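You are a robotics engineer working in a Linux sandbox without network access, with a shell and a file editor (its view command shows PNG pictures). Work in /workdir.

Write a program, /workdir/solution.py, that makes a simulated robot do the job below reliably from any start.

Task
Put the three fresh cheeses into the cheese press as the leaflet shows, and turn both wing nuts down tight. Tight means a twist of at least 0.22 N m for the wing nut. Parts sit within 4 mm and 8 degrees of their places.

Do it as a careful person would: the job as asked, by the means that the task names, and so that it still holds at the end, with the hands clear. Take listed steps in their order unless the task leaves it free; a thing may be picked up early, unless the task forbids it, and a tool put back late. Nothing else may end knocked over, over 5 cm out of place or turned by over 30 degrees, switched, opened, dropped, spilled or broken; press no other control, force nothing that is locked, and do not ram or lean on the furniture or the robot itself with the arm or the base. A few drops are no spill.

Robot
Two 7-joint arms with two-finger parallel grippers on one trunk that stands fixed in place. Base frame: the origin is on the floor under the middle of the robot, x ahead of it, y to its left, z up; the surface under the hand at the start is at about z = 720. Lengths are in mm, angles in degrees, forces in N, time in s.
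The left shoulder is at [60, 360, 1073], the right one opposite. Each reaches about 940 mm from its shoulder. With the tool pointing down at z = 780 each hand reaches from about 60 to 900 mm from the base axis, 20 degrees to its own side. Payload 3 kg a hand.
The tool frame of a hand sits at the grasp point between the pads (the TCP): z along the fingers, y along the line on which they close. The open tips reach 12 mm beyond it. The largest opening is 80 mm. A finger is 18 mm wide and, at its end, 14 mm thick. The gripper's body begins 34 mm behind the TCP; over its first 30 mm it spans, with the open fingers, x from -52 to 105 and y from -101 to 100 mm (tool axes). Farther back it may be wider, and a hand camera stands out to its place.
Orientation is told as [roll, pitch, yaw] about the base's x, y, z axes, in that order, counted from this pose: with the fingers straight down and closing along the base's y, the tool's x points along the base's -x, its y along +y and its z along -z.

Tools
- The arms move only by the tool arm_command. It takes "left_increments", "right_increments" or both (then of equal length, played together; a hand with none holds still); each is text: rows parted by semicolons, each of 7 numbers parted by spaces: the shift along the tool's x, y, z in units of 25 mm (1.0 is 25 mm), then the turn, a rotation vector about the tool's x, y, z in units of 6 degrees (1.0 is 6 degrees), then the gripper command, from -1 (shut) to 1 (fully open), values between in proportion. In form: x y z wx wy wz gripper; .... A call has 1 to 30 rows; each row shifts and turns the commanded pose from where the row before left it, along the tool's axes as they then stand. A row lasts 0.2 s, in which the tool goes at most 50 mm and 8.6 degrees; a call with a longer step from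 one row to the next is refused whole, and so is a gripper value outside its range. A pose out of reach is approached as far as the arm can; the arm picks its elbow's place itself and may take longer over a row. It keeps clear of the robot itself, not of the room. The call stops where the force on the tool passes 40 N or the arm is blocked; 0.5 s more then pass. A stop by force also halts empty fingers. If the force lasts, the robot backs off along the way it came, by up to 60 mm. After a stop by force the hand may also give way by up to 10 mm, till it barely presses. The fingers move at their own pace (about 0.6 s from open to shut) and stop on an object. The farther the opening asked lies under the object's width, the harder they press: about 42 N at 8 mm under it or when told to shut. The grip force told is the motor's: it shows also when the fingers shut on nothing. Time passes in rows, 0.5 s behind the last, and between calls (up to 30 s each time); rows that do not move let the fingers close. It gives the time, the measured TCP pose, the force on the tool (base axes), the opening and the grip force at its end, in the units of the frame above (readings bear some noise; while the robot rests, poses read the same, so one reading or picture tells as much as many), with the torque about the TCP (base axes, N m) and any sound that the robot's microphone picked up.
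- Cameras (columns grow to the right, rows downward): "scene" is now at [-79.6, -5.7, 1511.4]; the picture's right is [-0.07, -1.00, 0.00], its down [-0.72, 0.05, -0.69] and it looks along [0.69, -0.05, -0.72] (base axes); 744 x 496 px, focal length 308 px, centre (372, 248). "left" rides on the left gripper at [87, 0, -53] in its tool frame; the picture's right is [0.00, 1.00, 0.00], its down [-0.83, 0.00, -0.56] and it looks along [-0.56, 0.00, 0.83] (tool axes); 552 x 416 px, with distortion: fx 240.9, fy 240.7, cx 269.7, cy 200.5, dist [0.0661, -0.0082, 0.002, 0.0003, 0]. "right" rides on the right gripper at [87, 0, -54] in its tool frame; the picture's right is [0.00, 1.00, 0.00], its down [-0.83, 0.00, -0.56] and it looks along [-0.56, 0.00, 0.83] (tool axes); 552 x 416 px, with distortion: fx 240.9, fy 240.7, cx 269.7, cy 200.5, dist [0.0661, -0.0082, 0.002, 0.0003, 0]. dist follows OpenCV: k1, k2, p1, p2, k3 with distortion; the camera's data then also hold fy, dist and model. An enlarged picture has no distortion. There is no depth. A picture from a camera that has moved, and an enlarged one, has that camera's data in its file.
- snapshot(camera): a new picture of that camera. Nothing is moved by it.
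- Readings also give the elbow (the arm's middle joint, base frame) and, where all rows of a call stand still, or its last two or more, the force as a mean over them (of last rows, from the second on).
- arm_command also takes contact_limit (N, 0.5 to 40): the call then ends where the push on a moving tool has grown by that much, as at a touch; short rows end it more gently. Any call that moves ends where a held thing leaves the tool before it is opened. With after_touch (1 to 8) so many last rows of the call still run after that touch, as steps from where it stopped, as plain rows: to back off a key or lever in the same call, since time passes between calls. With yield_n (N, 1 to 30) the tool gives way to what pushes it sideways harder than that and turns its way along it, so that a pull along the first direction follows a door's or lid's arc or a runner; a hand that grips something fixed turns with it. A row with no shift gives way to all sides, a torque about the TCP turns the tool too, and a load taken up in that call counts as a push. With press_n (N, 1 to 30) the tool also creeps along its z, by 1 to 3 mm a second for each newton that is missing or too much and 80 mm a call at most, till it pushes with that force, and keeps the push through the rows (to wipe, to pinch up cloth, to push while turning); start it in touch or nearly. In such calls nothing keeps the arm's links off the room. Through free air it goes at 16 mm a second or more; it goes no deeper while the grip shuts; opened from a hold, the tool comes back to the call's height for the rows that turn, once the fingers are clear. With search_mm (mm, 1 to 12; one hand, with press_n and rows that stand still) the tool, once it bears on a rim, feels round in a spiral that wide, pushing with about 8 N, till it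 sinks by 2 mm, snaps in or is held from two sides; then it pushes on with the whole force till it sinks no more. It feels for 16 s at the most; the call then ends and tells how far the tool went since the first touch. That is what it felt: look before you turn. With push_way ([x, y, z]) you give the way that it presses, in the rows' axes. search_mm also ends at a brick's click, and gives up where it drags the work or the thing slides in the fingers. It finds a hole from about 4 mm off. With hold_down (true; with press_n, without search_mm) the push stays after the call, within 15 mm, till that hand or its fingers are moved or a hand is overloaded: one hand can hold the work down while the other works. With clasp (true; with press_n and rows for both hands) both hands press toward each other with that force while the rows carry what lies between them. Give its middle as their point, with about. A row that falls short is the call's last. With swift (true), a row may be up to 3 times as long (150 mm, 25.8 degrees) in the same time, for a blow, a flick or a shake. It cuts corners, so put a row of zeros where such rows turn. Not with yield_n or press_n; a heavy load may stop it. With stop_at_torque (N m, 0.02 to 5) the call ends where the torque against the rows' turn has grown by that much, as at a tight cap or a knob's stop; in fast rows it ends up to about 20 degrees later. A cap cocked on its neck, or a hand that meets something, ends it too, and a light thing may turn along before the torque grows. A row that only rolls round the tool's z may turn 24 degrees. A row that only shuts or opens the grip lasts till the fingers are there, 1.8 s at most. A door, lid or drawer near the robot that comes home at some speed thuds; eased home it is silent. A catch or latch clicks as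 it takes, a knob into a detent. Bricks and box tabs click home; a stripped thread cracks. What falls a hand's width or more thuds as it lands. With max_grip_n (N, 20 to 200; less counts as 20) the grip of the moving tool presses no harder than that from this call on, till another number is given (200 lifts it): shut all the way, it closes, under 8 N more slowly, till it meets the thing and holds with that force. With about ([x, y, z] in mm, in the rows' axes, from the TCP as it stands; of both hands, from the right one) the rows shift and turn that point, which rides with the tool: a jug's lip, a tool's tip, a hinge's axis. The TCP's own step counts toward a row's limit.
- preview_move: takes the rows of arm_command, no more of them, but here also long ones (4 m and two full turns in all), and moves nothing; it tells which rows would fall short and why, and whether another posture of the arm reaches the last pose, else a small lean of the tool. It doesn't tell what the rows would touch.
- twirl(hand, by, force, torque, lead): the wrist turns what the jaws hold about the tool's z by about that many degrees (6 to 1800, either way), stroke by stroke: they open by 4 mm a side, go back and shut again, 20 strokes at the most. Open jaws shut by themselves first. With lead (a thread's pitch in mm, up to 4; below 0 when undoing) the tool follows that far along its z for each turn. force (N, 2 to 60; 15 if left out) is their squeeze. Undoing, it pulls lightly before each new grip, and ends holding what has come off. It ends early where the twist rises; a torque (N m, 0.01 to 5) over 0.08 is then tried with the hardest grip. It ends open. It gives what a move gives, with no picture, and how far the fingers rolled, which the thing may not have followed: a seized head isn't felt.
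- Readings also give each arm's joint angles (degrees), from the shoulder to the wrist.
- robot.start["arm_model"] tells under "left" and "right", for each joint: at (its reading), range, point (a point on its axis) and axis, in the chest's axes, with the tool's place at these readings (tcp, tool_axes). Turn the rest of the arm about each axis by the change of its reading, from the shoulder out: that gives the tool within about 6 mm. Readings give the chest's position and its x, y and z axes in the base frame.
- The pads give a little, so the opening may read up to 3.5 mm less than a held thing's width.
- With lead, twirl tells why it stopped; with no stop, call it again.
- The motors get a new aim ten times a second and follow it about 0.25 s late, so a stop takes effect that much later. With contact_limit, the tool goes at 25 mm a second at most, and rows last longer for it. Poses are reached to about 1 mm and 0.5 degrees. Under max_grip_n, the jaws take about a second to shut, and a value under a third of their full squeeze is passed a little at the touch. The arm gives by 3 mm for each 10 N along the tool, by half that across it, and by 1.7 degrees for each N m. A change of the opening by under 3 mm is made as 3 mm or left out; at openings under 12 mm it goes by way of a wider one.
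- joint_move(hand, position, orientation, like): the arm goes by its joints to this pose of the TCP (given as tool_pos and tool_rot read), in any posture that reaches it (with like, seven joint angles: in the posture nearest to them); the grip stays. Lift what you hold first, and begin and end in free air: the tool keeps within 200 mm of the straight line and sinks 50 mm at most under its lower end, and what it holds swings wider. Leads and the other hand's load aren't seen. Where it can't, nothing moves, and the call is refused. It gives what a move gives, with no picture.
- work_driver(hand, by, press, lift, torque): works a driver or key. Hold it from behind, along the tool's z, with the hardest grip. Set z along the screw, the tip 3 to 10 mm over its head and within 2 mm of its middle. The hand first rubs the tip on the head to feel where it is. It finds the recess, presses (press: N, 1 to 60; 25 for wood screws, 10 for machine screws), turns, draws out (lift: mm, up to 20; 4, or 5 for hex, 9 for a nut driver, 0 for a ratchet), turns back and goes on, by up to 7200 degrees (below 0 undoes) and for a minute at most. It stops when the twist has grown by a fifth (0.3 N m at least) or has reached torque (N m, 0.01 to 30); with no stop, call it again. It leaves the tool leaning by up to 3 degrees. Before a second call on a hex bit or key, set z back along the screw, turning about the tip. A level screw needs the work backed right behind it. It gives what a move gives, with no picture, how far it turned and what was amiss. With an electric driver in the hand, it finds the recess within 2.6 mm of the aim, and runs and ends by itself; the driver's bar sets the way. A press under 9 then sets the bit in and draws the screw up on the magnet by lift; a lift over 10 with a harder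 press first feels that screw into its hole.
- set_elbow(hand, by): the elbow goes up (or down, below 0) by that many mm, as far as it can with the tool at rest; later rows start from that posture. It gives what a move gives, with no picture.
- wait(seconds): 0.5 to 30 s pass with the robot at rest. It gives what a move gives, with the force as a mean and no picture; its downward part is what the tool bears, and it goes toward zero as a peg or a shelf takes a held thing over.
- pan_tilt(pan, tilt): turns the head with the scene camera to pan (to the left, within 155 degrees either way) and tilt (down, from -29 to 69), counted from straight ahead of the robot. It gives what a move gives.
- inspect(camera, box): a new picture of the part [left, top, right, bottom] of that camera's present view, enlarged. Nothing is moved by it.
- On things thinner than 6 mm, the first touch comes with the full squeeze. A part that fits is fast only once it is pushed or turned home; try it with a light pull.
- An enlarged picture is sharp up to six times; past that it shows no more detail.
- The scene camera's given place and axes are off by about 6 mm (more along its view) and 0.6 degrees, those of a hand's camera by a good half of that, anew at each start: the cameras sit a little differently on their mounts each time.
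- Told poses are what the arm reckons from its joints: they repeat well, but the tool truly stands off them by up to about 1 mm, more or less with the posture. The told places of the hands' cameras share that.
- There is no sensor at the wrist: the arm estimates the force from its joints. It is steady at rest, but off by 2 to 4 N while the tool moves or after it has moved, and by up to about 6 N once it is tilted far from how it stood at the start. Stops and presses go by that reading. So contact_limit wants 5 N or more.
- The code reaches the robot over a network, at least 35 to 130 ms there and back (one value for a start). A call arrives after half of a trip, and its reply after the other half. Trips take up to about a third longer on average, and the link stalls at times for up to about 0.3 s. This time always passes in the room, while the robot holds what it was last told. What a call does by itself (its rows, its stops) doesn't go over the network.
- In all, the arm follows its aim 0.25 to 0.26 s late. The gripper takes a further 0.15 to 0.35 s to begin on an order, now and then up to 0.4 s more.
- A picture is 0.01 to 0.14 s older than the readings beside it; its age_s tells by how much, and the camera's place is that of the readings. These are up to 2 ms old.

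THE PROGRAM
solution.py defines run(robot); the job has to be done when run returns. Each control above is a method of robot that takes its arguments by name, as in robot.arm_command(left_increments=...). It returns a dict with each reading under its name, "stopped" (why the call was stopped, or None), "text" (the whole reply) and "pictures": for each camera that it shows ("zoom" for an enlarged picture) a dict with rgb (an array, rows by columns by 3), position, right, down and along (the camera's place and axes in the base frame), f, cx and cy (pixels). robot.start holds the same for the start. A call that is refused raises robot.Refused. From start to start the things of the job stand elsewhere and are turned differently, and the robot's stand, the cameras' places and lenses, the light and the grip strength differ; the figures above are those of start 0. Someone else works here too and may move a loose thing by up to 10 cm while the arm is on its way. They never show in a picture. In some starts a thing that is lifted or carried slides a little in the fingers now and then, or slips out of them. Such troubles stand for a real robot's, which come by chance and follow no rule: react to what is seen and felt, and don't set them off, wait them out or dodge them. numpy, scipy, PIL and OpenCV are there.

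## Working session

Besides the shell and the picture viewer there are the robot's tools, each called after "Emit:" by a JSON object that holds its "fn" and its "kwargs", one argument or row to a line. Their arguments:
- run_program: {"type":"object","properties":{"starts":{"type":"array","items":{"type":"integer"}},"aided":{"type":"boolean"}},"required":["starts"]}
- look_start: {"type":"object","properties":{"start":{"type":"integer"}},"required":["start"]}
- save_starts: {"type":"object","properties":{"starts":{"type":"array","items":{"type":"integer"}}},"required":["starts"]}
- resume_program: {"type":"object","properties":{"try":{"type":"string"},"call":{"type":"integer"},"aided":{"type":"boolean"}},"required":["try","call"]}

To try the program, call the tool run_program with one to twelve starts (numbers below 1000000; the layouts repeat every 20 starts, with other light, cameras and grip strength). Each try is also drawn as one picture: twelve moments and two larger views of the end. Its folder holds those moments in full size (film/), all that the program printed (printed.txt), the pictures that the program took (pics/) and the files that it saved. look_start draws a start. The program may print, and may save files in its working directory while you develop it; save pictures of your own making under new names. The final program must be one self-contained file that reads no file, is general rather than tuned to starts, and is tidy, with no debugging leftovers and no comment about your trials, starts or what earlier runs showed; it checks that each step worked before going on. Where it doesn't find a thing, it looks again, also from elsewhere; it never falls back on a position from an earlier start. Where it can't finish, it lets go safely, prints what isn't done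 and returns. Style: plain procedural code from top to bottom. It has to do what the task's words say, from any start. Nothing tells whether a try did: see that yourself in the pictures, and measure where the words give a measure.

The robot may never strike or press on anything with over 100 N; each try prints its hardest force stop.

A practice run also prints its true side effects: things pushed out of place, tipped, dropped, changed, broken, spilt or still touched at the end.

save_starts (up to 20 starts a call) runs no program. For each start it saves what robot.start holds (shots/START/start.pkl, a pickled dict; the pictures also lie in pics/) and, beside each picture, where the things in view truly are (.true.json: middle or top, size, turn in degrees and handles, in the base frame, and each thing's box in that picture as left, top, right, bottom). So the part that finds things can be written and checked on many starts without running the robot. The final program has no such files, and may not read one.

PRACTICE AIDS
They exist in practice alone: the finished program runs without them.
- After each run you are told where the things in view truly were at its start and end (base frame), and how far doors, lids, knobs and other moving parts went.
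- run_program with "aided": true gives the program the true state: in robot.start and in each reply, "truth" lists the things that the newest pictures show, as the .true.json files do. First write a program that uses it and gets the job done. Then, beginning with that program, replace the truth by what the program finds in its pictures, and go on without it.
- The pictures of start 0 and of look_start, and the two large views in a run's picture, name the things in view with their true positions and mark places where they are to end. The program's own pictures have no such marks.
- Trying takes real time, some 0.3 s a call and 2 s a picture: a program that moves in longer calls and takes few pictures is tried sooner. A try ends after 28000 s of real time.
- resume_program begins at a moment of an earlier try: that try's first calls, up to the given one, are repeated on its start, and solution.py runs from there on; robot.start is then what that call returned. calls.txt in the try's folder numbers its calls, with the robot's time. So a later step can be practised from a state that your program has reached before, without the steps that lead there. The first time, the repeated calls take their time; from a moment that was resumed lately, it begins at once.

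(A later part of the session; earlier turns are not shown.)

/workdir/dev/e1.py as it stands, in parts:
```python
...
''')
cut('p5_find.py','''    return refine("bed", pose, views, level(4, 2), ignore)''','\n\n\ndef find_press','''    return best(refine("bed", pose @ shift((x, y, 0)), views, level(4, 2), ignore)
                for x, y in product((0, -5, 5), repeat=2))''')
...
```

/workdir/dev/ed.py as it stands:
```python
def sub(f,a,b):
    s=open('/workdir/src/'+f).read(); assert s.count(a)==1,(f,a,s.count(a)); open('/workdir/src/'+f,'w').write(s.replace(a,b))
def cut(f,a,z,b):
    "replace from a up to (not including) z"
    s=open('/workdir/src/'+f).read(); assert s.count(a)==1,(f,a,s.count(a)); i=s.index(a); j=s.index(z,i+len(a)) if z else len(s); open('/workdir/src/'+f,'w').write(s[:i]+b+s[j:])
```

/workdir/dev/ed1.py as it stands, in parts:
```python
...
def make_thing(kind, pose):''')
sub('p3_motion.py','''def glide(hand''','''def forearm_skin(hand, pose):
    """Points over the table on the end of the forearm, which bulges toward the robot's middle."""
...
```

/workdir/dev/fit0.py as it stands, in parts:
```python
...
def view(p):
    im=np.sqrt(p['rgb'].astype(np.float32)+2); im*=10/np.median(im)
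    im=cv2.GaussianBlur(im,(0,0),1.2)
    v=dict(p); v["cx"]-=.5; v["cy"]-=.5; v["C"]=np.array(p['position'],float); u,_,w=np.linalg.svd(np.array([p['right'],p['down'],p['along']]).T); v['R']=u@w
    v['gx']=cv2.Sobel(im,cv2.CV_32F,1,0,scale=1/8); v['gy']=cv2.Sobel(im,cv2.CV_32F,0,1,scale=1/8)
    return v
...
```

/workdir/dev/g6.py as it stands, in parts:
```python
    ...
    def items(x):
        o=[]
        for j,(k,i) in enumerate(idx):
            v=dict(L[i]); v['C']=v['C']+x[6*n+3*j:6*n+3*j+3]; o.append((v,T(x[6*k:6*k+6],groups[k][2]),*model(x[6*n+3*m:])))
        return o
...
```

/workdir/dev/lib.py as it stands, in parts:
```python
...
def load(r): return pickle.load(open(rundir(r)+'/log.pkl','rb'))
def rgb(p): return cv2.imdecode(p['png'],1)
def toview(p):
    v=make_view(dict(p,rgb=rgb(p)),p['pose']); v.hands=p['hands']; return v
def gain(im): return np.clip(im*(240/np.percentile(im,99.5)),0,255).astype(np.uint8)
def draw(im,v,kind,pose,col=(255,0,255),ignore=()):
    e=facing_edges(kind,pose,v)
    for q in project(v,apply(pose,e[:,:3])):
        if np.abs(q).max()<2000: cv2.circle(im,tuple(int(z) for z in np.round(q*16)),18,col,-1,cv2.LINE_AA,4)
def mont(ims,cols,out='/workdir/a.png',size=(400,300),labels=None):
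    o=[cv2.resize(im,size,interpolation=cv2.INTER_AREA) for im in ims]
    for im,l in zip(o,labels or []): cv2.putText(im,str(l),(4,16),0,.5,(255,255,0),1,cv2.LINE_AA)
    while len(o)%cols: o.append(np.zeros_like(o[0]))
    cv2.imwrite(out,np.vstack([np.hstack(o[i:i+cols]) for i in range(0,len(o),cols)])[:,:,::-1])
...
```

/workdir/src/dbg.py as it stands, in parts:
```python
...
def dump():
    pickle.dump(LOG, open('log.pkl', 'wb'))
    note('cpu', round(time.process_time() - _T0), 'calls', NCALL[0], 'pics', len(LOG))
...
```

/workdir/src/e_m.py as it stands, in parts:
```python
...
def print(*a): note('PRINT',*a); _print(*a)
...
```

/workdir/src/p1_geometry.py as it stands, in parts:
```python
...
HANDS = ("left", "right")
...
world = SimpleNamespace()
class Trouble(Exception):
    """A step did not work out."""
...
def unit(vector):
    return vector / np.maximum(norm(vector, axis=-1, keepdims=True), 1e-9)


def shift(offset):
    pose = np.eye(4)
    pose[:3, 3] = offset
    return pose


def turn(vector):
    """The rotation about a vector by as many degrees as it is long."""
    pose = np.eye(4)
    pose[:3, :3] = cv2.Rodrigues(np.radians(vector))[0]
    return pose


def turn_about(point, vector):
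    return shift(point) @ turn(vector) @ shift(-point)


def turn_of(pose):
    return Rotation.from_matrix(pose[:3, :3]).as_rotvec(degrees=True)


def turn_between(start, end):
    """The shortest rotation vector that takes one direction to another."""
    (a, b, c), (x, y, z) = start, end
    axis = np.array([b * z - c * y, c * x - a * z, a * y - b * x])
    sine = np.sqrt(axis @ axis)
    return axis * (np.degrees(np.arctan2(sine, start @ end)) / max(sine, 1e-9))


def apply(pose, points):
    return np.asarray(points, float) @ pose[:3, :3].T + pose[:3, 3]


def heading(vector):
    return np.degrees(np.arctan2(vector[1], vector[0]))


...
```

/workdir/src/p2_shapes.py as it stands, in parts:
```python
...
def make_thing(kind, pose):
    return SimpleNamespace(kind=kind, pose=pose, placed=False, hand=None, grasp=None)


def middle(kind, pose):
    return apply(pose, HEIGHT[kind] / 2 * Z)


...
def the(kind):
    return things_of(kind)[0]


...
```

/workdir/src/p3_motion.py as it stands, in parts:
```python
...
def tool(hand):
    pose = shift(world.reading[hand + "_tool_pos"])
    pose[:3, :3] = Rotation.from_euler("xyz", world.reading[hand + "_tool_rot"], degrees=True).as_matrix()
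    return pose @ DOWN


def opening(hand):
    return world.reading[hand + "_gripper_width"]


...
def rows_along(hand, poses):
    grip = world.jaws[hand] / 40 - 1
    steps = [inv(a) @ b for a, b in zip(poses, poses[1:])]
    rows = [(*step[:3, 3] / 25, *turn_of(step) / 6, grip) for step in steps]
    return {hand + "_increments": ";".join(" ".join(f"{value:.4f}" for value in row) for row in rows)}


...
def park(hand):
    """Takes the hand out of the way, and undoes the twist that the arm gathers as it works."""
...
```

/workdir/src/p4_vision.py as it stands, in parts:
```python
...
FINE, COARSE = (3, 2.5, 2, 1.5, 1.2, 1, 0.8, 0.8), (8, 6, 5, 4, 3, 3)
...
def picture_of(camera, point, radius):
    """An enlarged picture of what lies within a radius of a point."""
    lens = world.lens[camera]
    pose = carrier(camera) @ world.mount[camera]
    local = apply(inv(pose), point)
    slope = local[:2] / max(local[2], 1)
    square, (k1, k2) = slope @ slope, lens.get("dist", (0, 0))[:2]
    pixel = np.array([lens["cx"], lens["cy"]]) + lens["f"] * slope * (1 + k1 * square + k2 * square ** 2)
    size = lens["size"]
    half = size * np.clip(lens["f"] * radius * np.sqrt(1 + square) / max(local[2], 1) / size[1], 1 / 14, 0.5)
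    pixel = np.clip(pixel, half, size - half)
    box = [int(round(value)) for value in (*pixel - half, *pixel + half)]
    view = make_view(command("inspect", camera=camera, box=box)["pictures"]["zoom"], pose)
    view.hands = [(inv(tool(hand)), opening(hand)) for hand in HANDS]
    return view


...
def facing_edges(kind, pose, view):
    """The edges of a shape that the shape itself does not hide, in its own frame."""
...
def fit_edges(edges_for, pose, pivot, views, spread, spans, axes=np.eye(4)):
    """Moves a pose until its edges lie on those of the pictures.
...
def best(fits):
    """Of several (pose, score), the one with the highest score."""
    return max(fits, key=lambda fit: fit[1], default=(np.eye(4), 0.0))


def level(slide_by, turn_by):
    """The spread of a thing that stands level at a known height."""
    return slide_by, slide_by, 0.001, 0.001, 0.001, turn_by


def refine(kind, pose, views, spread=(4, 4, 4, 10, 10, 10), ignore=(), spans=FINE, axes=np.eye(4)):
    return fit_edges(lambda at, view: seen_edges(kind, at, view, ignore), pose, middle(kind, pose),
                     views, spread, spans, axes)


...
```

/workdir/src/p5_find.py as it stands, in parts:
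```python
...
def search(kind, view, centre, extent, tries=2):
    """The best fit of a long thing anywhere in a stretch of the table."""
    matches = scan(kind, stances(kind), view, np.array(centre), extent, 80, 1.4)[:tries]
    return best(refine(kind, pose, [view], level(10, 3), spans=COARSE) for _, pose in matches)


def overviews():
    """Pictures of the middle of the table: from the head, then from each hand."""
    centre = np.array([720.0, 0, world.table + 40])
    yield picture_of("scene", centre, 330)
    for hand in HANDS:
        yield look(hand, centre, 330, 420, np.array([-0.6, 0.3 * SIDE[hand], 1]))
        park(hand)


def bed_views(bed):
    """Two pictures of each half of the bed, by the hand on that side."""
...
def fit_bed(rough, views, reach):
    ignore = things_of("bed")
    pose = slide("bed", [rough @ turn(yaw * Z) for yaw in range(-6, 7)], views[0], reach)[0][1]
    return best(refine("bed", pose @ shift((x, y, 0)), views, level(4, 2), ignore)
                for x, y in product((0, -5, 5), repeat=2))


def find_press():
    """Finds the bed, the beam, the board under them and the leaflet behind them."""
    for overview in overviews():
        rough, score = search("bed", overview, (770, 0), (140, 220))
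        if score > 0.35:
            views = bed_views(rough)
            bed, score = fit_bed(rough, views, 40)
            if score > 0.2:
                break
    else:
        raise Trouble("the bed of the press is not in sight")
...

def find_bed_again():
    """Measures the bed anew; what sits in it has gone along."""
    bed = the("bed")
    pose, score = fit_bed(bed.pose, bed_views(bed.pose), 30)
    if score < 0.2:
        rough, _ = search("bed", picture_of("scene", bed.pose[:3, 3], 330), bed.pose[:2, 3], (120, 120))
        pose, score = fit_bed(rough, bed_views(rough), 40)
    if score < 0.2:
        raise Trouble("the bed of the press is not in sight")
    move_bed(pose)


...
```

View /workdir/runs/057_start162/film.png

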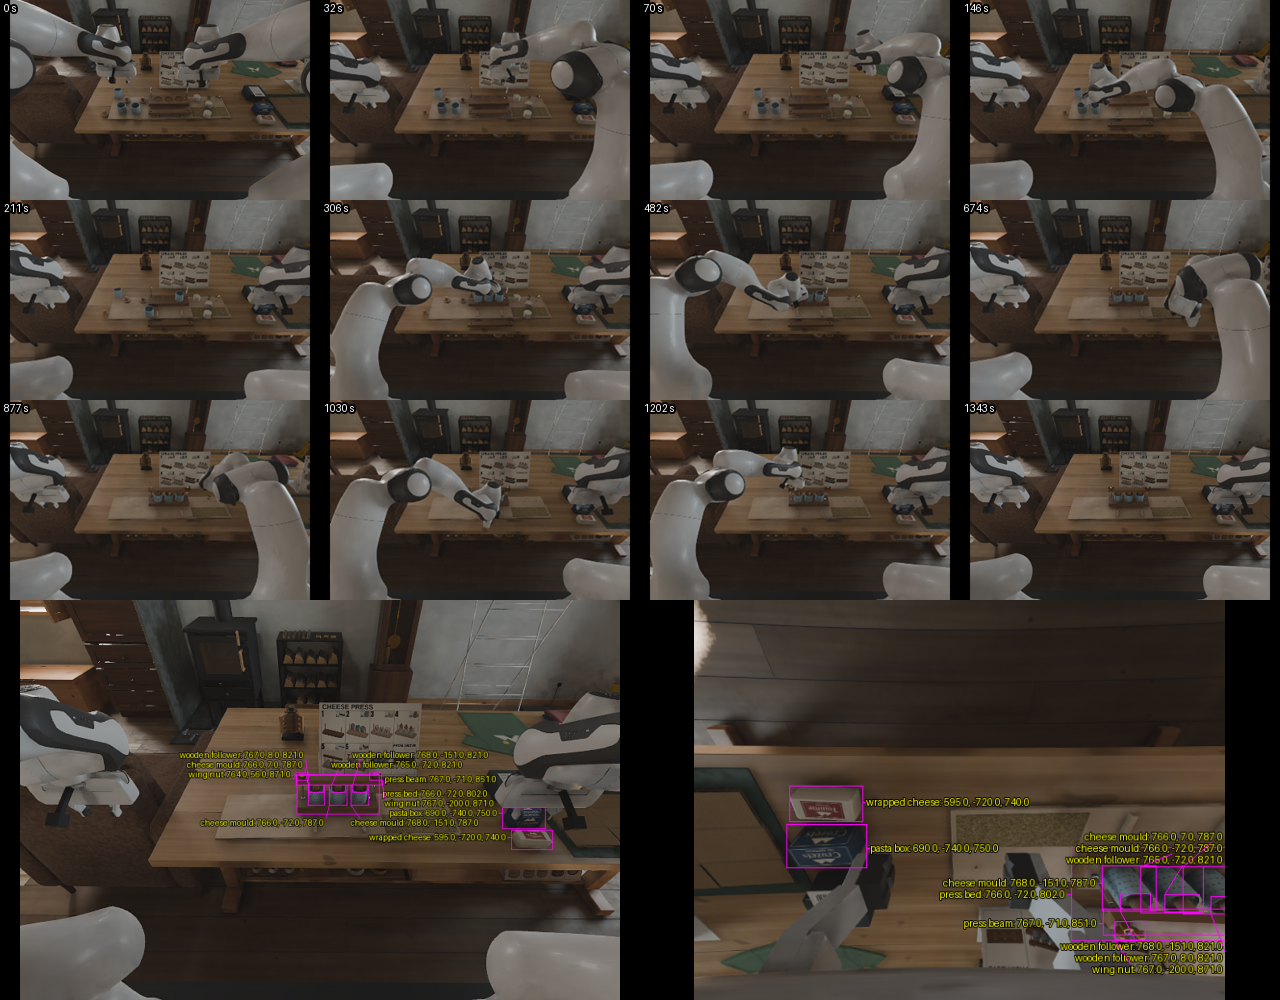

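```bash
cd /workdir; ls pics bak | head -40; export OMP_NUM_THREADS=1; cat > /tmp/a.py <<'X'
exec(open('/workdir/dev/lib.py').read())
import glob
c=[]
for s in (152,156,159,163):
    L=load('057_start%d'%s)
    p=[p for p in L if p['camera']=='scene'][1]; c.append(gain(rgb(p)))
mont(c,2,size=(744,496))
X
python3 /tmp/a.py
```

```text
bak:
solution_032.py
src_262201
src_262345
src_270116
src_270326
src_270630
src_270730
src_270830
src_271020
src_271050

pics:
```

View /workdir/a.png

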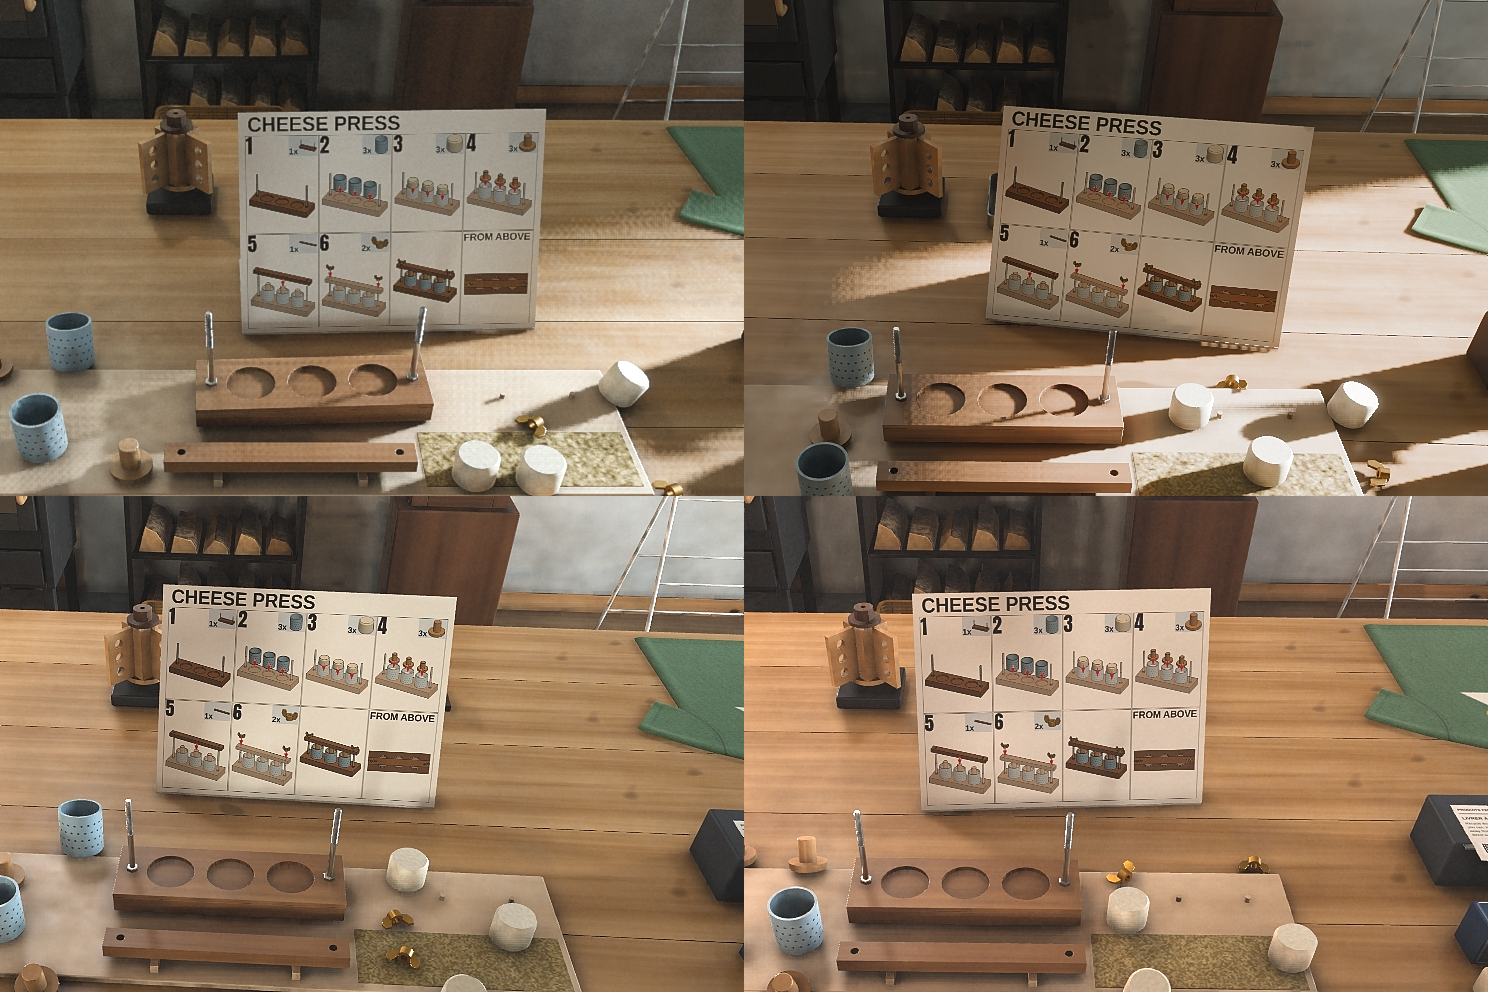

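```bash
cd /workdir; export OMP_NUM_THREADS=1; cat > /tmp/a.py <<'X'
exec(open('/workdir/dev/lib.py').read())
for r,ss in (('056',range(140,152)),('057',range(152,164))):
  for s in ss:
    L=load('%s_start%d'%(r,s)); i=[i for i,p in enumerate(L) if p['camera']=='scene'][1]; p=L[i]
    world.things=[make_thing(k,pose) for k,pose,pl,h in p['things']]
    pose,score=search("leaflet", toview(p), (1030, -150), (120, 280), 3)
    tr=[t for q in L for t in (q['truth'] or []) if 'leaflet' in t['name']]
    bed=the('bed').pose
    print(s,round(score,2),middle('leaflet',pose).round(),round(heading(pose[:3,0])),tr[0]['centre'] if tr else None, {k:v for k,v in tr[0].items() if 'turn' in k or 'yaw' in k} if tr else '', 'rel bed',apply(inv(bed),tr[0]['centre'])[:2].round() if tr else '')
X
python3 /tmp/a.py
```

```text
140 0.54 [ 972. -242.  852.] 4 [991.0, -237.0, 853.0] {'yaw': -86.0} rel bed [ 195. -191.]
141 0.53 [1008.  -86.  852.] -3 [997.0, -75.0, 853.0] {'yaw': -92.0} rel bed [ 223. -158.]
142 0.6 [1038. -213.  853.] 1 [1049.0, -212.0, 853.0] {'yaw': -89.0} rel bed [ 275. -148.]
143 0.61 [1056.  -78.  853.] 4 [1064.0, -86.0, 853.0] {'yaw': -86.0} rel bed [ 308. -131.]
144 0.46 [1008. -226.  852.] 11 [1038.0, -334.0, 853.0] {'yaw': -78.0} rel bed [ 220. -244.]
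145 0.68 [1055. -173.  853.] -2 [1056.0, -183.0, 853.0] {'yaw': -93.0} rel bed [ 315. -128.]
146 0.67 [1065.  -85.  853.] -4 [1053.0, -79.0, 853.0] {'yaw': -94.0} rel bed [ 281. -126.]
147 0.7 [ 968. -120.  853.] -6 [975.0, -119.0, 853.0] {'yaw': -96.0} rel bed [229. -78.]
148 0.54 [1068. -159.  852.] -9 [1054.0, -148.0, 853.0] {'yaw': -99.0} rel bed [ 269. -135.]
149 0.49 [1008. -271.  853.] -2 [996.0, -259.0, 853.0] {'yaw': -92.0} rel bed [ 259. -191.]
150 0.49 [1098. -223.  853.] 8 [1081.0, -206.0, 853.0] {'yaw': -82.0} rel bed [268. -88.]
151 0.56 [1045. -148.  853.] 13 [1044.0, -146.0, 853.0] {'yaw': -77.0} rel bed [284. -92.]
152 0.58 [1030. -178.  852.] 2 [1018.0, -187.0, 853.0] {'yaw': -88.0} rel bed [ 242. -126.]
153 0.55 [1010. -104.  853.] 3 [1007.0, -98.0, 853.0] {'yaw': -87.0} rel bed [ 233. -152.]
154 0.43 [1015.  -88.  853.] 14 [1023.0, -184.0, 853.0] {'yaw': -75.0} rel bed [ 243. -123.]
155 0.7 [984. -77. 852.] -10 [1005.0, -66.0, 853.0] {'yaw': -100.0} rel bed [227. -72.]
156 0.62 [1027. -194.  853.] -6 [1028.0, -182.0, 853.0] {'yaw': -97.0} rel bed [ 280. -202.]
157 0.41 [1095.  -80.  853.] 2 [1063.0, -175.0, 853.0] {'yaw': -91.0} rel bed [ 279. -184.]
158 0.39 [1031. -373.  853.] -7 [982.0, -367.0, 853.0] {'yaw': -96.0} rel bed [ 224. -219.]
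159 0.65 [1084.  -52.  853.] -1 [1085.0, -81.0, 853.0] {'yaw': -91.0} rel bed [315. -90.]
160 0.57 [ 984. -234.  853.] 4 [991.0, -237.0, 853.0] {'yaw': -86.0} rel bed [ 196. -190.]
161 0.58 [1002.  -86.  852.] -2 [997.0, -75.0, 853.0] {'yaw': -92.0} rel bed [ 225. -157.]
162 0.54 [1047. -202.  853.] 0 [1049.0, -212.0, 853.0] {'yaw': -89.0} rel bed [ 276. -146.]
163 0.6 [1076.  -79.  853.] 4 [1064.0, -86.0, 853.0] {'yaw': -86.0} rel bed [ 309. -131.]
```

```bash
cd /workdir; export OMP_NUM_THREADS=1; cat > /tmp/a.py <<'X'
exec(open('/workdir/dev/lib.py').read())
import time
ims=[];lab=[]
for r,ss in (('056',range(140,152)),('057',range(152,164))):
  for s in ss:
    L=load('%s_start%d'%(r,s)); i0,i=[i for i,p in enumerate(L) if p['camera']=='scene'][:2]; p=L[i]
    world.things=[make_thing(k,pose) for k,pose,pl,h in p['things']]
    bed=the('bed').pose; things=world.things
    overview=toview(L[i0]); world.things=[]
    rough, score = search("bed", overview, (770, 0), (140, 220))
    world.things=things
    aim = turn_about(overview.eye, turn_between(unit(bed[:3, 3] - overview.eye), unit(rough[:3, 3] - overview.eye)))
    seen, _ = fit_edges(lambda at, view: facing_edges("bed", at, view), aim @ bed, overview.eye, [overview],(4, 4, 4, 0.6, 0.6, 0.6), COARSE)
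    v=toview(p); v.pose=bed@inv(seen)@v.pose; v.eye=v.pose[:3,3]
    tr=[t for q in L for t in (q['truth'] or []) if 'leaflet' in t['name']][0]
    t0=time.time()
    pose,score=search("leaflet", v, (1030, -150), (120, 280), 3)
    t1=time.time()
    p2,s2=best(refine('leaflet',pose@shift((x,y,0)),[v],level(10,3),spans=COARSE) for x in (0,-20,20,-40,40) for y in (0,-100,100,-10,10))
    e=lambda q,sc:'%.2f %s %.0f'%(sc,(middle('leaflet',q)-tr['centre'])[:2].round(),heading(q[:3,0])-tr['yaw']-90)
    print(s,e(pose,score),'|',e(p2,s2),'%.1f %.1f'%(t1-t0,time.time()-t1))
    if s in (144,154,157,158):
        im=gain(rgb(p)).copy(); draw(im,v,'leaflet',p2); T=shift((*tr['centre'][:2],720))@turn((tr['yaw']+90)*Z); draw(im,v,'leaflet',T,(0,255,0)); ims.append(im); lab.append(s)
mont(ims,2,size=(744,496),labels=lab)
X
python3 /tmp/a.py
```

```text
140 0.55 [3. 2.] 1 | 0.55 [3. 2.] 1 0.7 0.4
141 0.58 [6. 3.] -1 | 0.58 [6. 3.] -1 0.7 0.4
142 0.64 [6. 6.] -0 | 0.64 [6. 6.] -0 0.7 0.4
143 0.62 [5. 4.] -0 | 0.62 [5. 4.] -0 0.8 0.4
144 0.56 [1. 6.] 2 | 0.57 [1. 6.] 2 0.7 0.4
145 0.70 [6. 6.] -0 | 0.70 [6. 6.] -0 0.6 0.6
146 0.57 [4. 2.] -1 | 0.57 [4. 2.] -1 0.7 0.4
147 0.56 [ 4. -4.] -0 | 0.56 [ 4. -4.] -0 0.6 0.4
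148 0.53 [ 8. -2.] 0 | 0.54 [ 8. -2.] 0 0.6 0.3
149 0.55 [5. 1.] 0 | 0.55 [6. 1.] 0 0.7 0.4
150 0.56 [4. 3.] -0 | 0.56 [4. 3.] -0 0.6 0.4
151 0.52 [3. 0.] -0 | 0.52 [3. 1.] -0 0.7 0.4
152 0.52 [ 5. -1.] -0 | 0.52 [ 5. -1.] -0 0.6 0.4
153 0.60 [4. 2.] -0 | 0.60 [4. 2.] -0 0.8 0.4
154 0.53 [5. 0.] -1 | 0.54 [5. 0.] -1 0.7 0.4
155 0.55 [ 4. -0.] -0 | 0.55 [4. 1.] -0 0.7 0.4
156 0.60 [6. 3.] 0 | 0.60 [6. 3.] 0 0.7 0.4
157 0.54 [6. 0.] 0 | 0.55 [ 6. -1.] 0 0.7 0.4
158 0.52 [ 6. -1.] 0 | 0.53 [ 6. -0.] -0 0.7 0.4
159 0.53 [ 4. -5.] -0 | 0.53 [ 5. -3.] -1 0.7 0.3
160 0.59 [6. 4.] -1 | 0.59 [6. 5.] -1 0.7 0.4
161 0.59 [6. 1.] -0 | 0.60 [6. 0.] -0 0.7 0.4
162 0.58 [4. 0.] -0 | 0.58 [4. 0.] -0 0.7 0.4
163 0.63 [4. 4.] -0 | 0.64 [4. 4.] -0 0.7 0.3
```

View /workdir/a.png

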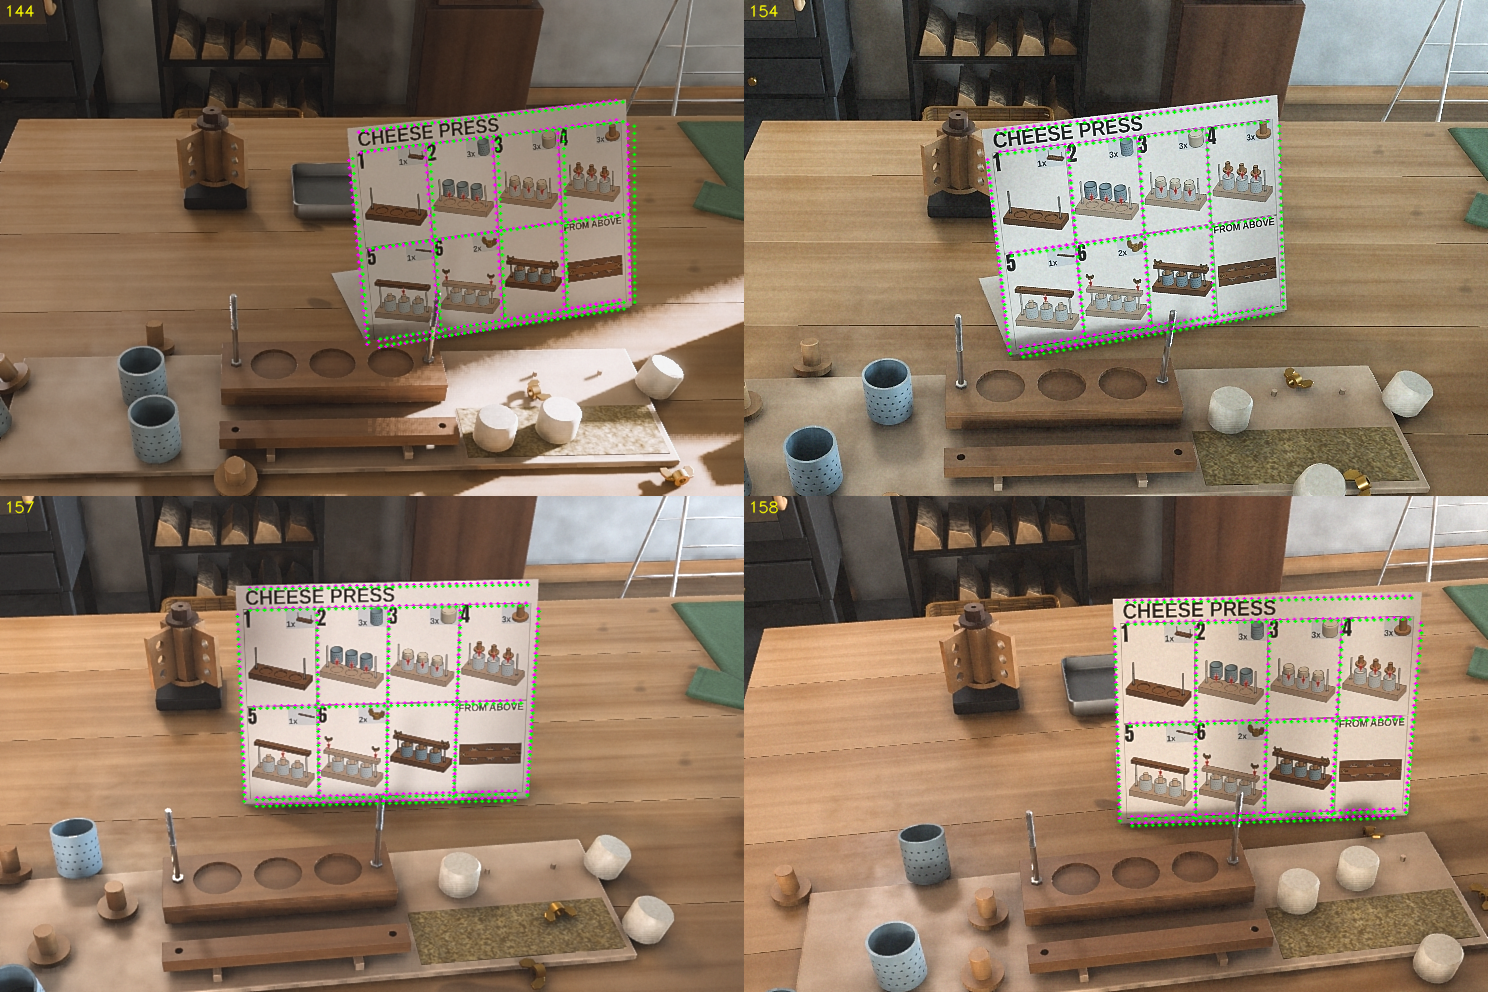

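```bash
cd /workdir; cat > /tmp/e.py <<'X'
from ed import *
sub('p4_vision.py','''    view.hands = [(inv(tool(hand)), opening(hand)) for hand in HANDS]
''','''    view.camera, view.hands = camera, [(inv(tool(hand)), opening(hand)) for hand in HANDS]
''')
sub('p5_find.py','''def overviews():
    """Pictures of the middle of the table: from the head, then from each hand."""
    centre = np.array([720.0, 0, world.table + 40])
    yield''','''def overviews(centre):
    """Wide pictures around a point: from the head, then from each hand."""
    for hand in HANDS:
        park(hand)
    yield''')
cut('p5_find.py','def find_press():','def find_bed_again():','''def align(view, rough, bed):
    """Corrects the pose of a wide picture, in which the bed seemed to stand at a rough place."""
    aim = turn_about(view.eye, turn_between(unit(bed[:3, 3] - view.eye), unit(rough[:3, 3] - view.eye)))
    seen, _ = fit_edges(lambda at, view: facing_edges("bed", at, view), aim @ bed, view.eye, [view],
                        (4, 4, 4, 0.6, 0.6, 0.6), COARSE)
    view.pose = bed @ inv(seen) @ view.pose
    view.eye = view.pose[:3, 3]
    if view.camera == "scene":
        world.mount["scene"] = view.pose


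def find_press():
    """Finds the bed, the beam, and the board under them."""
    for overview in overviews(np.array([720.0, 0, world.table + 40])):
        rough, score = search("bed", overview, (770, 0), (140, 220))
        if score > 0.35:
            views = bed_views(rough)
            bed, score = fit_bed(rough, views, 40)
            if score > 0.2:
                break
    else:
        raise Trouble("the bed of the press is not in sight")
    world.things = [make_thing("bed", bed)]
    align(overview, rough, bed)
    beam, _ = search("beam", overview, apply(bed, -120 * X), (100, 100))
    beam, score = best(refine("beam", beam @ shift(y * Y), views[::2], level(4, 2)) for y in range(-12, 13, 4))
    if score < 0.2:
        raise Trouble("the beam is not in sight")
    world.middle = shift((0, 0, world.table - beam[2, 3])) @ beam @ shift(72 * X)
    world.things += [make_thing("beam", beam), make_thing("board", world.middle)]


def find_leaflet():
    """Finds the leaflet behind the press, so that the hands keep clear of it."""
    for overview in overviews(apply(world.middle, (230, -100, 130))):
        pose, score = search("leaflet", overview, apply(world.middle, 320 * X), (120, 360), 3)
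        if score > 0.35:
            world.things.append(make_thing("leaflet", pose))
            return
    raise Trouble("the leaflet is not in sight")


''')
sub('p9_main.py','''    find_press()
''','''    find_press()
    find_leaflet()
''')
import re
p='/workdir/src/p8_nuts.py'; s=open(p).read(); s=re.sub(r'\broll\(','roll_tool(',s); open(p,'w').write(s)
sub('p3_motion.py','''    grip = world.jaws[hand] / 40 - 1
''','''    jaws = world.jaws[hand] / 40 - 1
''')
sub('p3_motion.py','''*turn_of(step) / 6, grip)''','''*turn_of(step) / 6, jaws)''')
X
cat dev/ed.py; PYTHONPATH=/workdir/dev python3 /tmp/e.py; grep -n "def find_bed_again" -B6 -A3 src/p5_find.py; grep -n "roll_tool" src/*.py; cat dev/u7.py
```

```text
def sub(f,a,b):
    s=open('/workdir/src/'+f).read(); assert s.count(a)==1,(f,a,s.count(a)); open('/workdir/src/'+f,'w').write(s.replace(a,b))
def cut(f,a,z,b):
    "replace from a up to (not including) z"
    s=open('/workdir/src/'+f).read(); assert s.count(a)==1,(f,a,s.count(a)); i=s.index(a); j=s.index(z,i+len(a)) if z else len(s); open('/workdir/src/'+f,'w').write(s[:i]+b+s[j:])
158-        if score > 0.35:
159-            world.things.append(make_thing("leaflet", pose))
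160-            return
161-    raise Trouble("the leaflet is not in sight")
162-
163-
164:def find_bed_again():
165-    """Measures the bed anew; what sits in it has gone along."""
166-    bed = the("bed")
167-    pose, score = fit_bed(bed.pose, bed_views(bed.pose), 30)
src/p8_nuts.py:9:def roll_tool(hand, by, step=22.5, **options):
src/p8_nuts.py:49:                roll_tool(hand, 30, 6, press_n=4)
src/p8_nuts.py:51:            roll_tool(hand, 0, press_n=8, search_mm=3)
src/p8_nuts.py:53:            roll_tool(hand, roll_left(hand, tool(hand)), 15, press_n=4, stop_at_torque=TWIST)
src/p8_nuts.py:67:        roll_tool(hand, back)
src/p8_nuts.py:84:    stopped = roll_tool(hand, min(most, roll_left(hand, before)), step, stop_at_torque=TWIST, **options)
exec(open('/workdir/dev/lib.py').read())
from multiprocessing import Pool
import time
offline()
F=pickle.load(open('fixed.pkl','rb')); C=pickle.load(open('cands.pkl','rb'))
def flat(p,z): return shift((*p[:2,3],z))@turn(heading(p[:3,0])*Z)
def setup(r):
    world.things=[make_thing(k,flat(p,z)) for k,p,z in zip(('bed','beam','board','leaflet'),F[r],(730,742,720,720))]
    world.middle=the('board').pose; bed=the('bed').pose
    the('beam').pose=bed@shift(112*Z); the('beam').placed=True
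    for k in SEAT:
        for y in RECESSES:
            t=make_thing(k,bed@shift((0,y,SEAT[k]))); t.placed=True; world.things.append(t)
    world.things+=[make_thing(c['kind'],c['q']) for c in C if c['r']==r and c['k']<PARTS[c['kind']] and c['kind']=='nut']
def rest(nut):
    pts=fixed_edges('nut')[:,:3]
    for i in range(3): nut.pose=shift(-gaps_around(apply(nut.pose,pts),things_of('nut')).min()*Z)@nut.pose
def desc(c):
    if not c: return '-'
    h,t,hold,w=c; p=t.pose@hold
    g=gaps_around(apply(p,hand_skin(round(w+OPEN_BY))[0]),[t]).min()
    own=gap_to(t,apply(p,hand_skin(round(w+OPEN_BY))[0])).min()
    return '%s w%.0f sw%2.0f g%.1f'%(h[0],w,180-lean(p),g)+(' a%s'%apply(inv(hold),14*Z)[::2].round(1) if w==40 else '')
def plan(nut):
    o=''; place=place_for('nut',-128); t0=time.process_time()
    for i in range(5):
        c=choose([nut],[place])
        if c: return o+' F%s %.0fs'%('',time.process_time()-t0)
        c=next(filter(None,(choose([nut],pl) for pl in places_aside(nut))),None)
        if not c: return o+' STUCK %.0fs'%(time.process_time()-t0)
        w=next(filter(None,(ways_to_put(c[0],c[2],c[3],pl,[nut]) for pl in places_aside(nut))))[0]
        tip=lean(w[1].offset); o+=' | %s t%.0f >%.0f'%(desc(c),180-lean(c[2]),tip)+(' y%.0f'%w[1].offset[1,3] if 75<tip<85 else '')
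        s=seat(w[1]); spin=heading((inv(s)@release_pose(w[1],w[2],c[3])@inv(c[2]))[:3,0])
        nut.pose=(s if tip>45 else flat(s,s[2,3]))@turn((spin+18.5*(85<tip<100))*Z); nut.pose=shift(-drop_to_rest('nut',nut.pose)*Z)@nut.pose
    return o+' LOOP'
def job(r):
    setup(r); out=[]
    board=the('board')
    for nut in things_of('nut'):
        rest(nut); up=nut.pose[2,:3]
        if len(sys.argv)>1 and 70<lean(nut.pose)<110:
            c=middle('nut',nut.pose); nut.pose=shift(c)@turn((heading(nut.pose[:3,2])+90)*Z)@turn(90*X)@turn(np.sign(wrap(heading(up)-90,180))*18.5*Z)@shift(-11*Z); nut.pose=shift(-drop_to_rest('nut',nut.pose)*Z)@nut.pose; up=nut.pose[2,:3]
        o=r[-3:]
        out.append(o+plan(nut)); 
        world.things=[t for t in world.things if t is not nut]
    return '\n'.join(out)
if __name__=='__main__':
    with Pool(2) as p:
        for o in p.imap(job,list(F)): print(o,flush=True)
```

```bash
cd /workdir/dev; export OMP_NUM_THREADS=1; cat > /tmp/a.py <<'X'
exec(open('/workdir/dev/lib.py').read())
import re,shutil
F=pickle.load(open('fixed.pkl','rb')); shutil.copy('fixed.pkl','fixed_old.pkl')
T={}
for r,ss in (('056',range(140,152)),('057',range(152,160))):
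  for s in ss:
    L=load('%s_start%d'%(r,s)); tr=[t for q in L for t in (q['truth'] or []) if 'leaflet' in t['name']][0]
    T[s%20]=shift((tr['centre'][0]+4,tr['centre'][1],720))@turn((tr['yaw']+90)*Z)
for r in F:
    n=int(re.search(r'start(\d+)',r)[1])%20; f=list(F[r]); print(r,(f[3]-T[n])[:2,3].round()); f[3]=T[n]; F[r]=f
pickle.dump(F,open('fixed.pkl','wb'))
X
python3 /tmp/a.py | tr '\n' ';'; time python3 u7.py real
```

```text
007 | r w11 sw18 g5.5 t90 >81 y-380 | r w40 sw26 g2.4 a[-6.  6.] t55 >33 F 9s
007 | r w11 sw18 g5.9 t90 >81 y-380 | r w40 sw26 g2.4 a[-6.  6.] t55 >33 F 9s
101 | r w11 sw18 g6.3 t90 >81 y-200 | r w40 sw26 g2.4 a[-6.  6.] t55 >33 F 8s
101 | r w40 sw12 g0.5 a[6. 4.] t102 >90 | l w11 sw18 g8.6 t90 >81 y380 | l w40 sw26 g2.4 a[-6.  6.] t55 >33 F 16s
102 | r w11 sw 9 g8.7 t86 >81 y-380 | r w40 sw26 g2.4 a[-6.  6.] t55 >33 F 7s
102 | r w11 sw18 g8.6 t90 >81 y-380 | r w40 sw26 g2.4 a[-6.  6.] t55 >33 F 8s
103 | r w11 sw 4 g2.0 t90 >81 y-380 | r w40 sw26 g2.4 a[-6.  6.] t55 >33 F 6s
103 | r w11 sw 8 g10.6 t90 >81 y-200 | r w40 sw26 g2.4 a[-6.  6.] t55 >33 F 7s
104 | r w11 sw18 g8.0 t90 >81 y-200 | r w40 sw26 g2.4 a[-6.  6.] t55 >33 F 9s
104 | r w11 sw 4 g2.0 t90 >81 y-200 | r w40 sw26 g2.4 a[-6.  6.] t55 >33 F 8s
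105 | r w11 sw18 g8.6 t90 >81 y-200 | r w40 sw26 g2.4 a[-6.  6.] t55 >33 F 9s
105 | r w11 sw18 g7.9 t90 >81 y-380 | r w40 sw26 g2.4 a[-6.  6.] t55 >33 F 9s
106 | r w11 sw 4 g2.0 t90 >81 y-200 | r w40 sw26 g2.4 a[-6.  6.] t55 >33 F 7s
106 | r w11 sw 8 g0.6 t90 >81 y-200 | r w40 sw26 g2.4 a[-6.  6.] t55 >33 F 8s
107 | r w11 sw20 g3.6 t102 >81 y-200 | r w40 sw26 g2.4 a[-6.  6.] t55 >33 F 12s
107 | r w11 sw18 g9.1 t90 >81 y-200 | r w40 sw26 g2.4 a[-6.  6.] t55 >33 F 10s
108 | r w11 sw18 g8.6 t90 >81 y-200 | r w40 sw26 g2.4 a[-6.  6.] t55 >33 F 10s
108 | r w11 sw18 g8.6 t90 >81 y-200 | r w40 sw26 g2.4 a[-6.  6.] t55 >33 F 9s
109 | r w11 sw 5 g10.1 t86 >81 y-380 | r w40 sw26 g2.4 a[-6.  6.] t55 >33 F 6s
109 | r w11 sw 8 g10.6 t90 >81 y-380 | r w40 sw26 g2.4 a[-6.  6.] t55 >33 F 7s
110 | r w11 sw 8 g0.6 t90 >81 y-200 | r w40 sw26 g2.4 a[-6.  6.] t55 >33 F 7s
110 | r w11 sw12 g6.3 t78 >90 | r w11 sw18 g8.6 t90 >81 y-380 | r w40 sw26 g2.4 a[-6.  6.] t55 >33 F 10s
111 | r w11 sw18 g8.8 t90 >81 y-200 | r w40 sw26 g2.4 a[-6.  6.] t55 >33 F 10s
111 | r w11 sw10 g4.3 t98 >81 y-380 | r w40 sw26 g2.4 a[-6.  6.] t55 >33 F 6s
112 | r w11 sw18 g7.2 t90 >81 y-380 | r w40 sw26 g2.4 a[-6.  6.] t55 >33 F 8s
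112 | r w11 sw 8 g0.6 t90 >81 y-380 | r w40 sw26 g2.4 a[-6.  6.] t55 >33 F 6s
113 | r w11 sw18 g8.6 t90 >81 y-200 | r w40 sw26 g2.4 a[-6.  6.] t55 >33 F 11s
113 | r w11 sw18 g8.6 t90 >81 y-380 | r w40 sw26 g2.4 a[-6.  6.] t55 >33 F 9s
114 | r w11 sw18 g4.8 t90 >81 y-200 | r w40 sw26 g2.4 a[-6.  6.] t55 >33 F 7s
114 F 0s
115 | r w11 sw18 g6.7 t90 >81 y-380 | r w40 sw26 g2.4 a[-6.  6.] t55 >33 F 7s
115 | r w11 sw 4 g10.9 t86 >81 y-380 | r w40 sw26 g2.4 a[-6.  6.] t55 >33 F 7s
116 | r w11 sw18 g7.7 t90 >81 y-380 | r w40 sw26 g2.4 a[-6.  6.] t55 >33 F 8s
116 | r w11 sw18 g7.9 t90 >81 y-380 | r w40 sw26 g2.4 a[-6.  6.] t55 >33 F 9s
117 | r w11 sw18 g7.9 t90 >81 y-380 | r w40 sw26 g2.4 a[-6.  6.] t55 >33 F 9s
117 | r w11 sw18 g8.6 t90 >81 y-200 | r w40 sw26 g2.4 a[-6.  6.] t55 >33 F 10s
118 | r w11 sw18 g1.8 t90 >81 y-380 | r w40 sw26 g2.4 a[-6.  6.] t55 >33 F 6s
118 | r w11 sw18 g7.9 t90 >81 y-200 | r w40 sw26 g2.4 a[-6.  6.] t55 >33 F 8s
119 | r w11 sw18 g8.6 t90 >81 y-380 | r w40 sw26 g2.4 a[-6.  6.] t55 >33 F 8s
119 | r w11 sw18 g6.6 t90 >81 y-200 | r w40 sw26 g2.4 a[-6.  6.] t55 >33 F 9sTraceback (most recent call last):
  File "/tmp/a.py", line 10, in <module>
    n=int(re.search(r'start(\d+)',r)[1])%20; f=list(F[r]); print(r,(f[3]-T[n])[:2,3].round()); f[3]=T[n]; F[r]=f
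          ~~~~~~~~~~~~~~~~~~~~~~~~~~^^^
TypeError: 'NoneType' object is not subscriptable

real	3m12.666s
user	5m30.924s
sys	0m0.240s
```

```bash
cd /workdir && ./mk.sh && wc -l solution.py && awk 'length>118' solution.py | wc -l && python3 -c "import ast;ast.parse(open('solution.py').read())" && (python3 -m pyflakes solution.py 2>&1 | head); ls; cat mk.sh
```

```text
2002 solution.py
0
python3.13: No module named pyflakes
a.png
all.txt
b.png
bak
c.png
dev
m_scene.png
mk.sh
pics
res.sh
runs
shots
solution.py
src
start0
#!/bin/bash
# mk.sh [extra files]: builds solution.py from the parts plus the given extras
cd /workdir/src; python3 - p[0-9]*.py "$@" <<'X'
import sys,ast
s='\n\n\n'.join(open(f).read().strip('\n') for f in sys.argv[1:])+'\n'
ast.parse(s); open('/workdir/solution.py','w').write(s)
X
```

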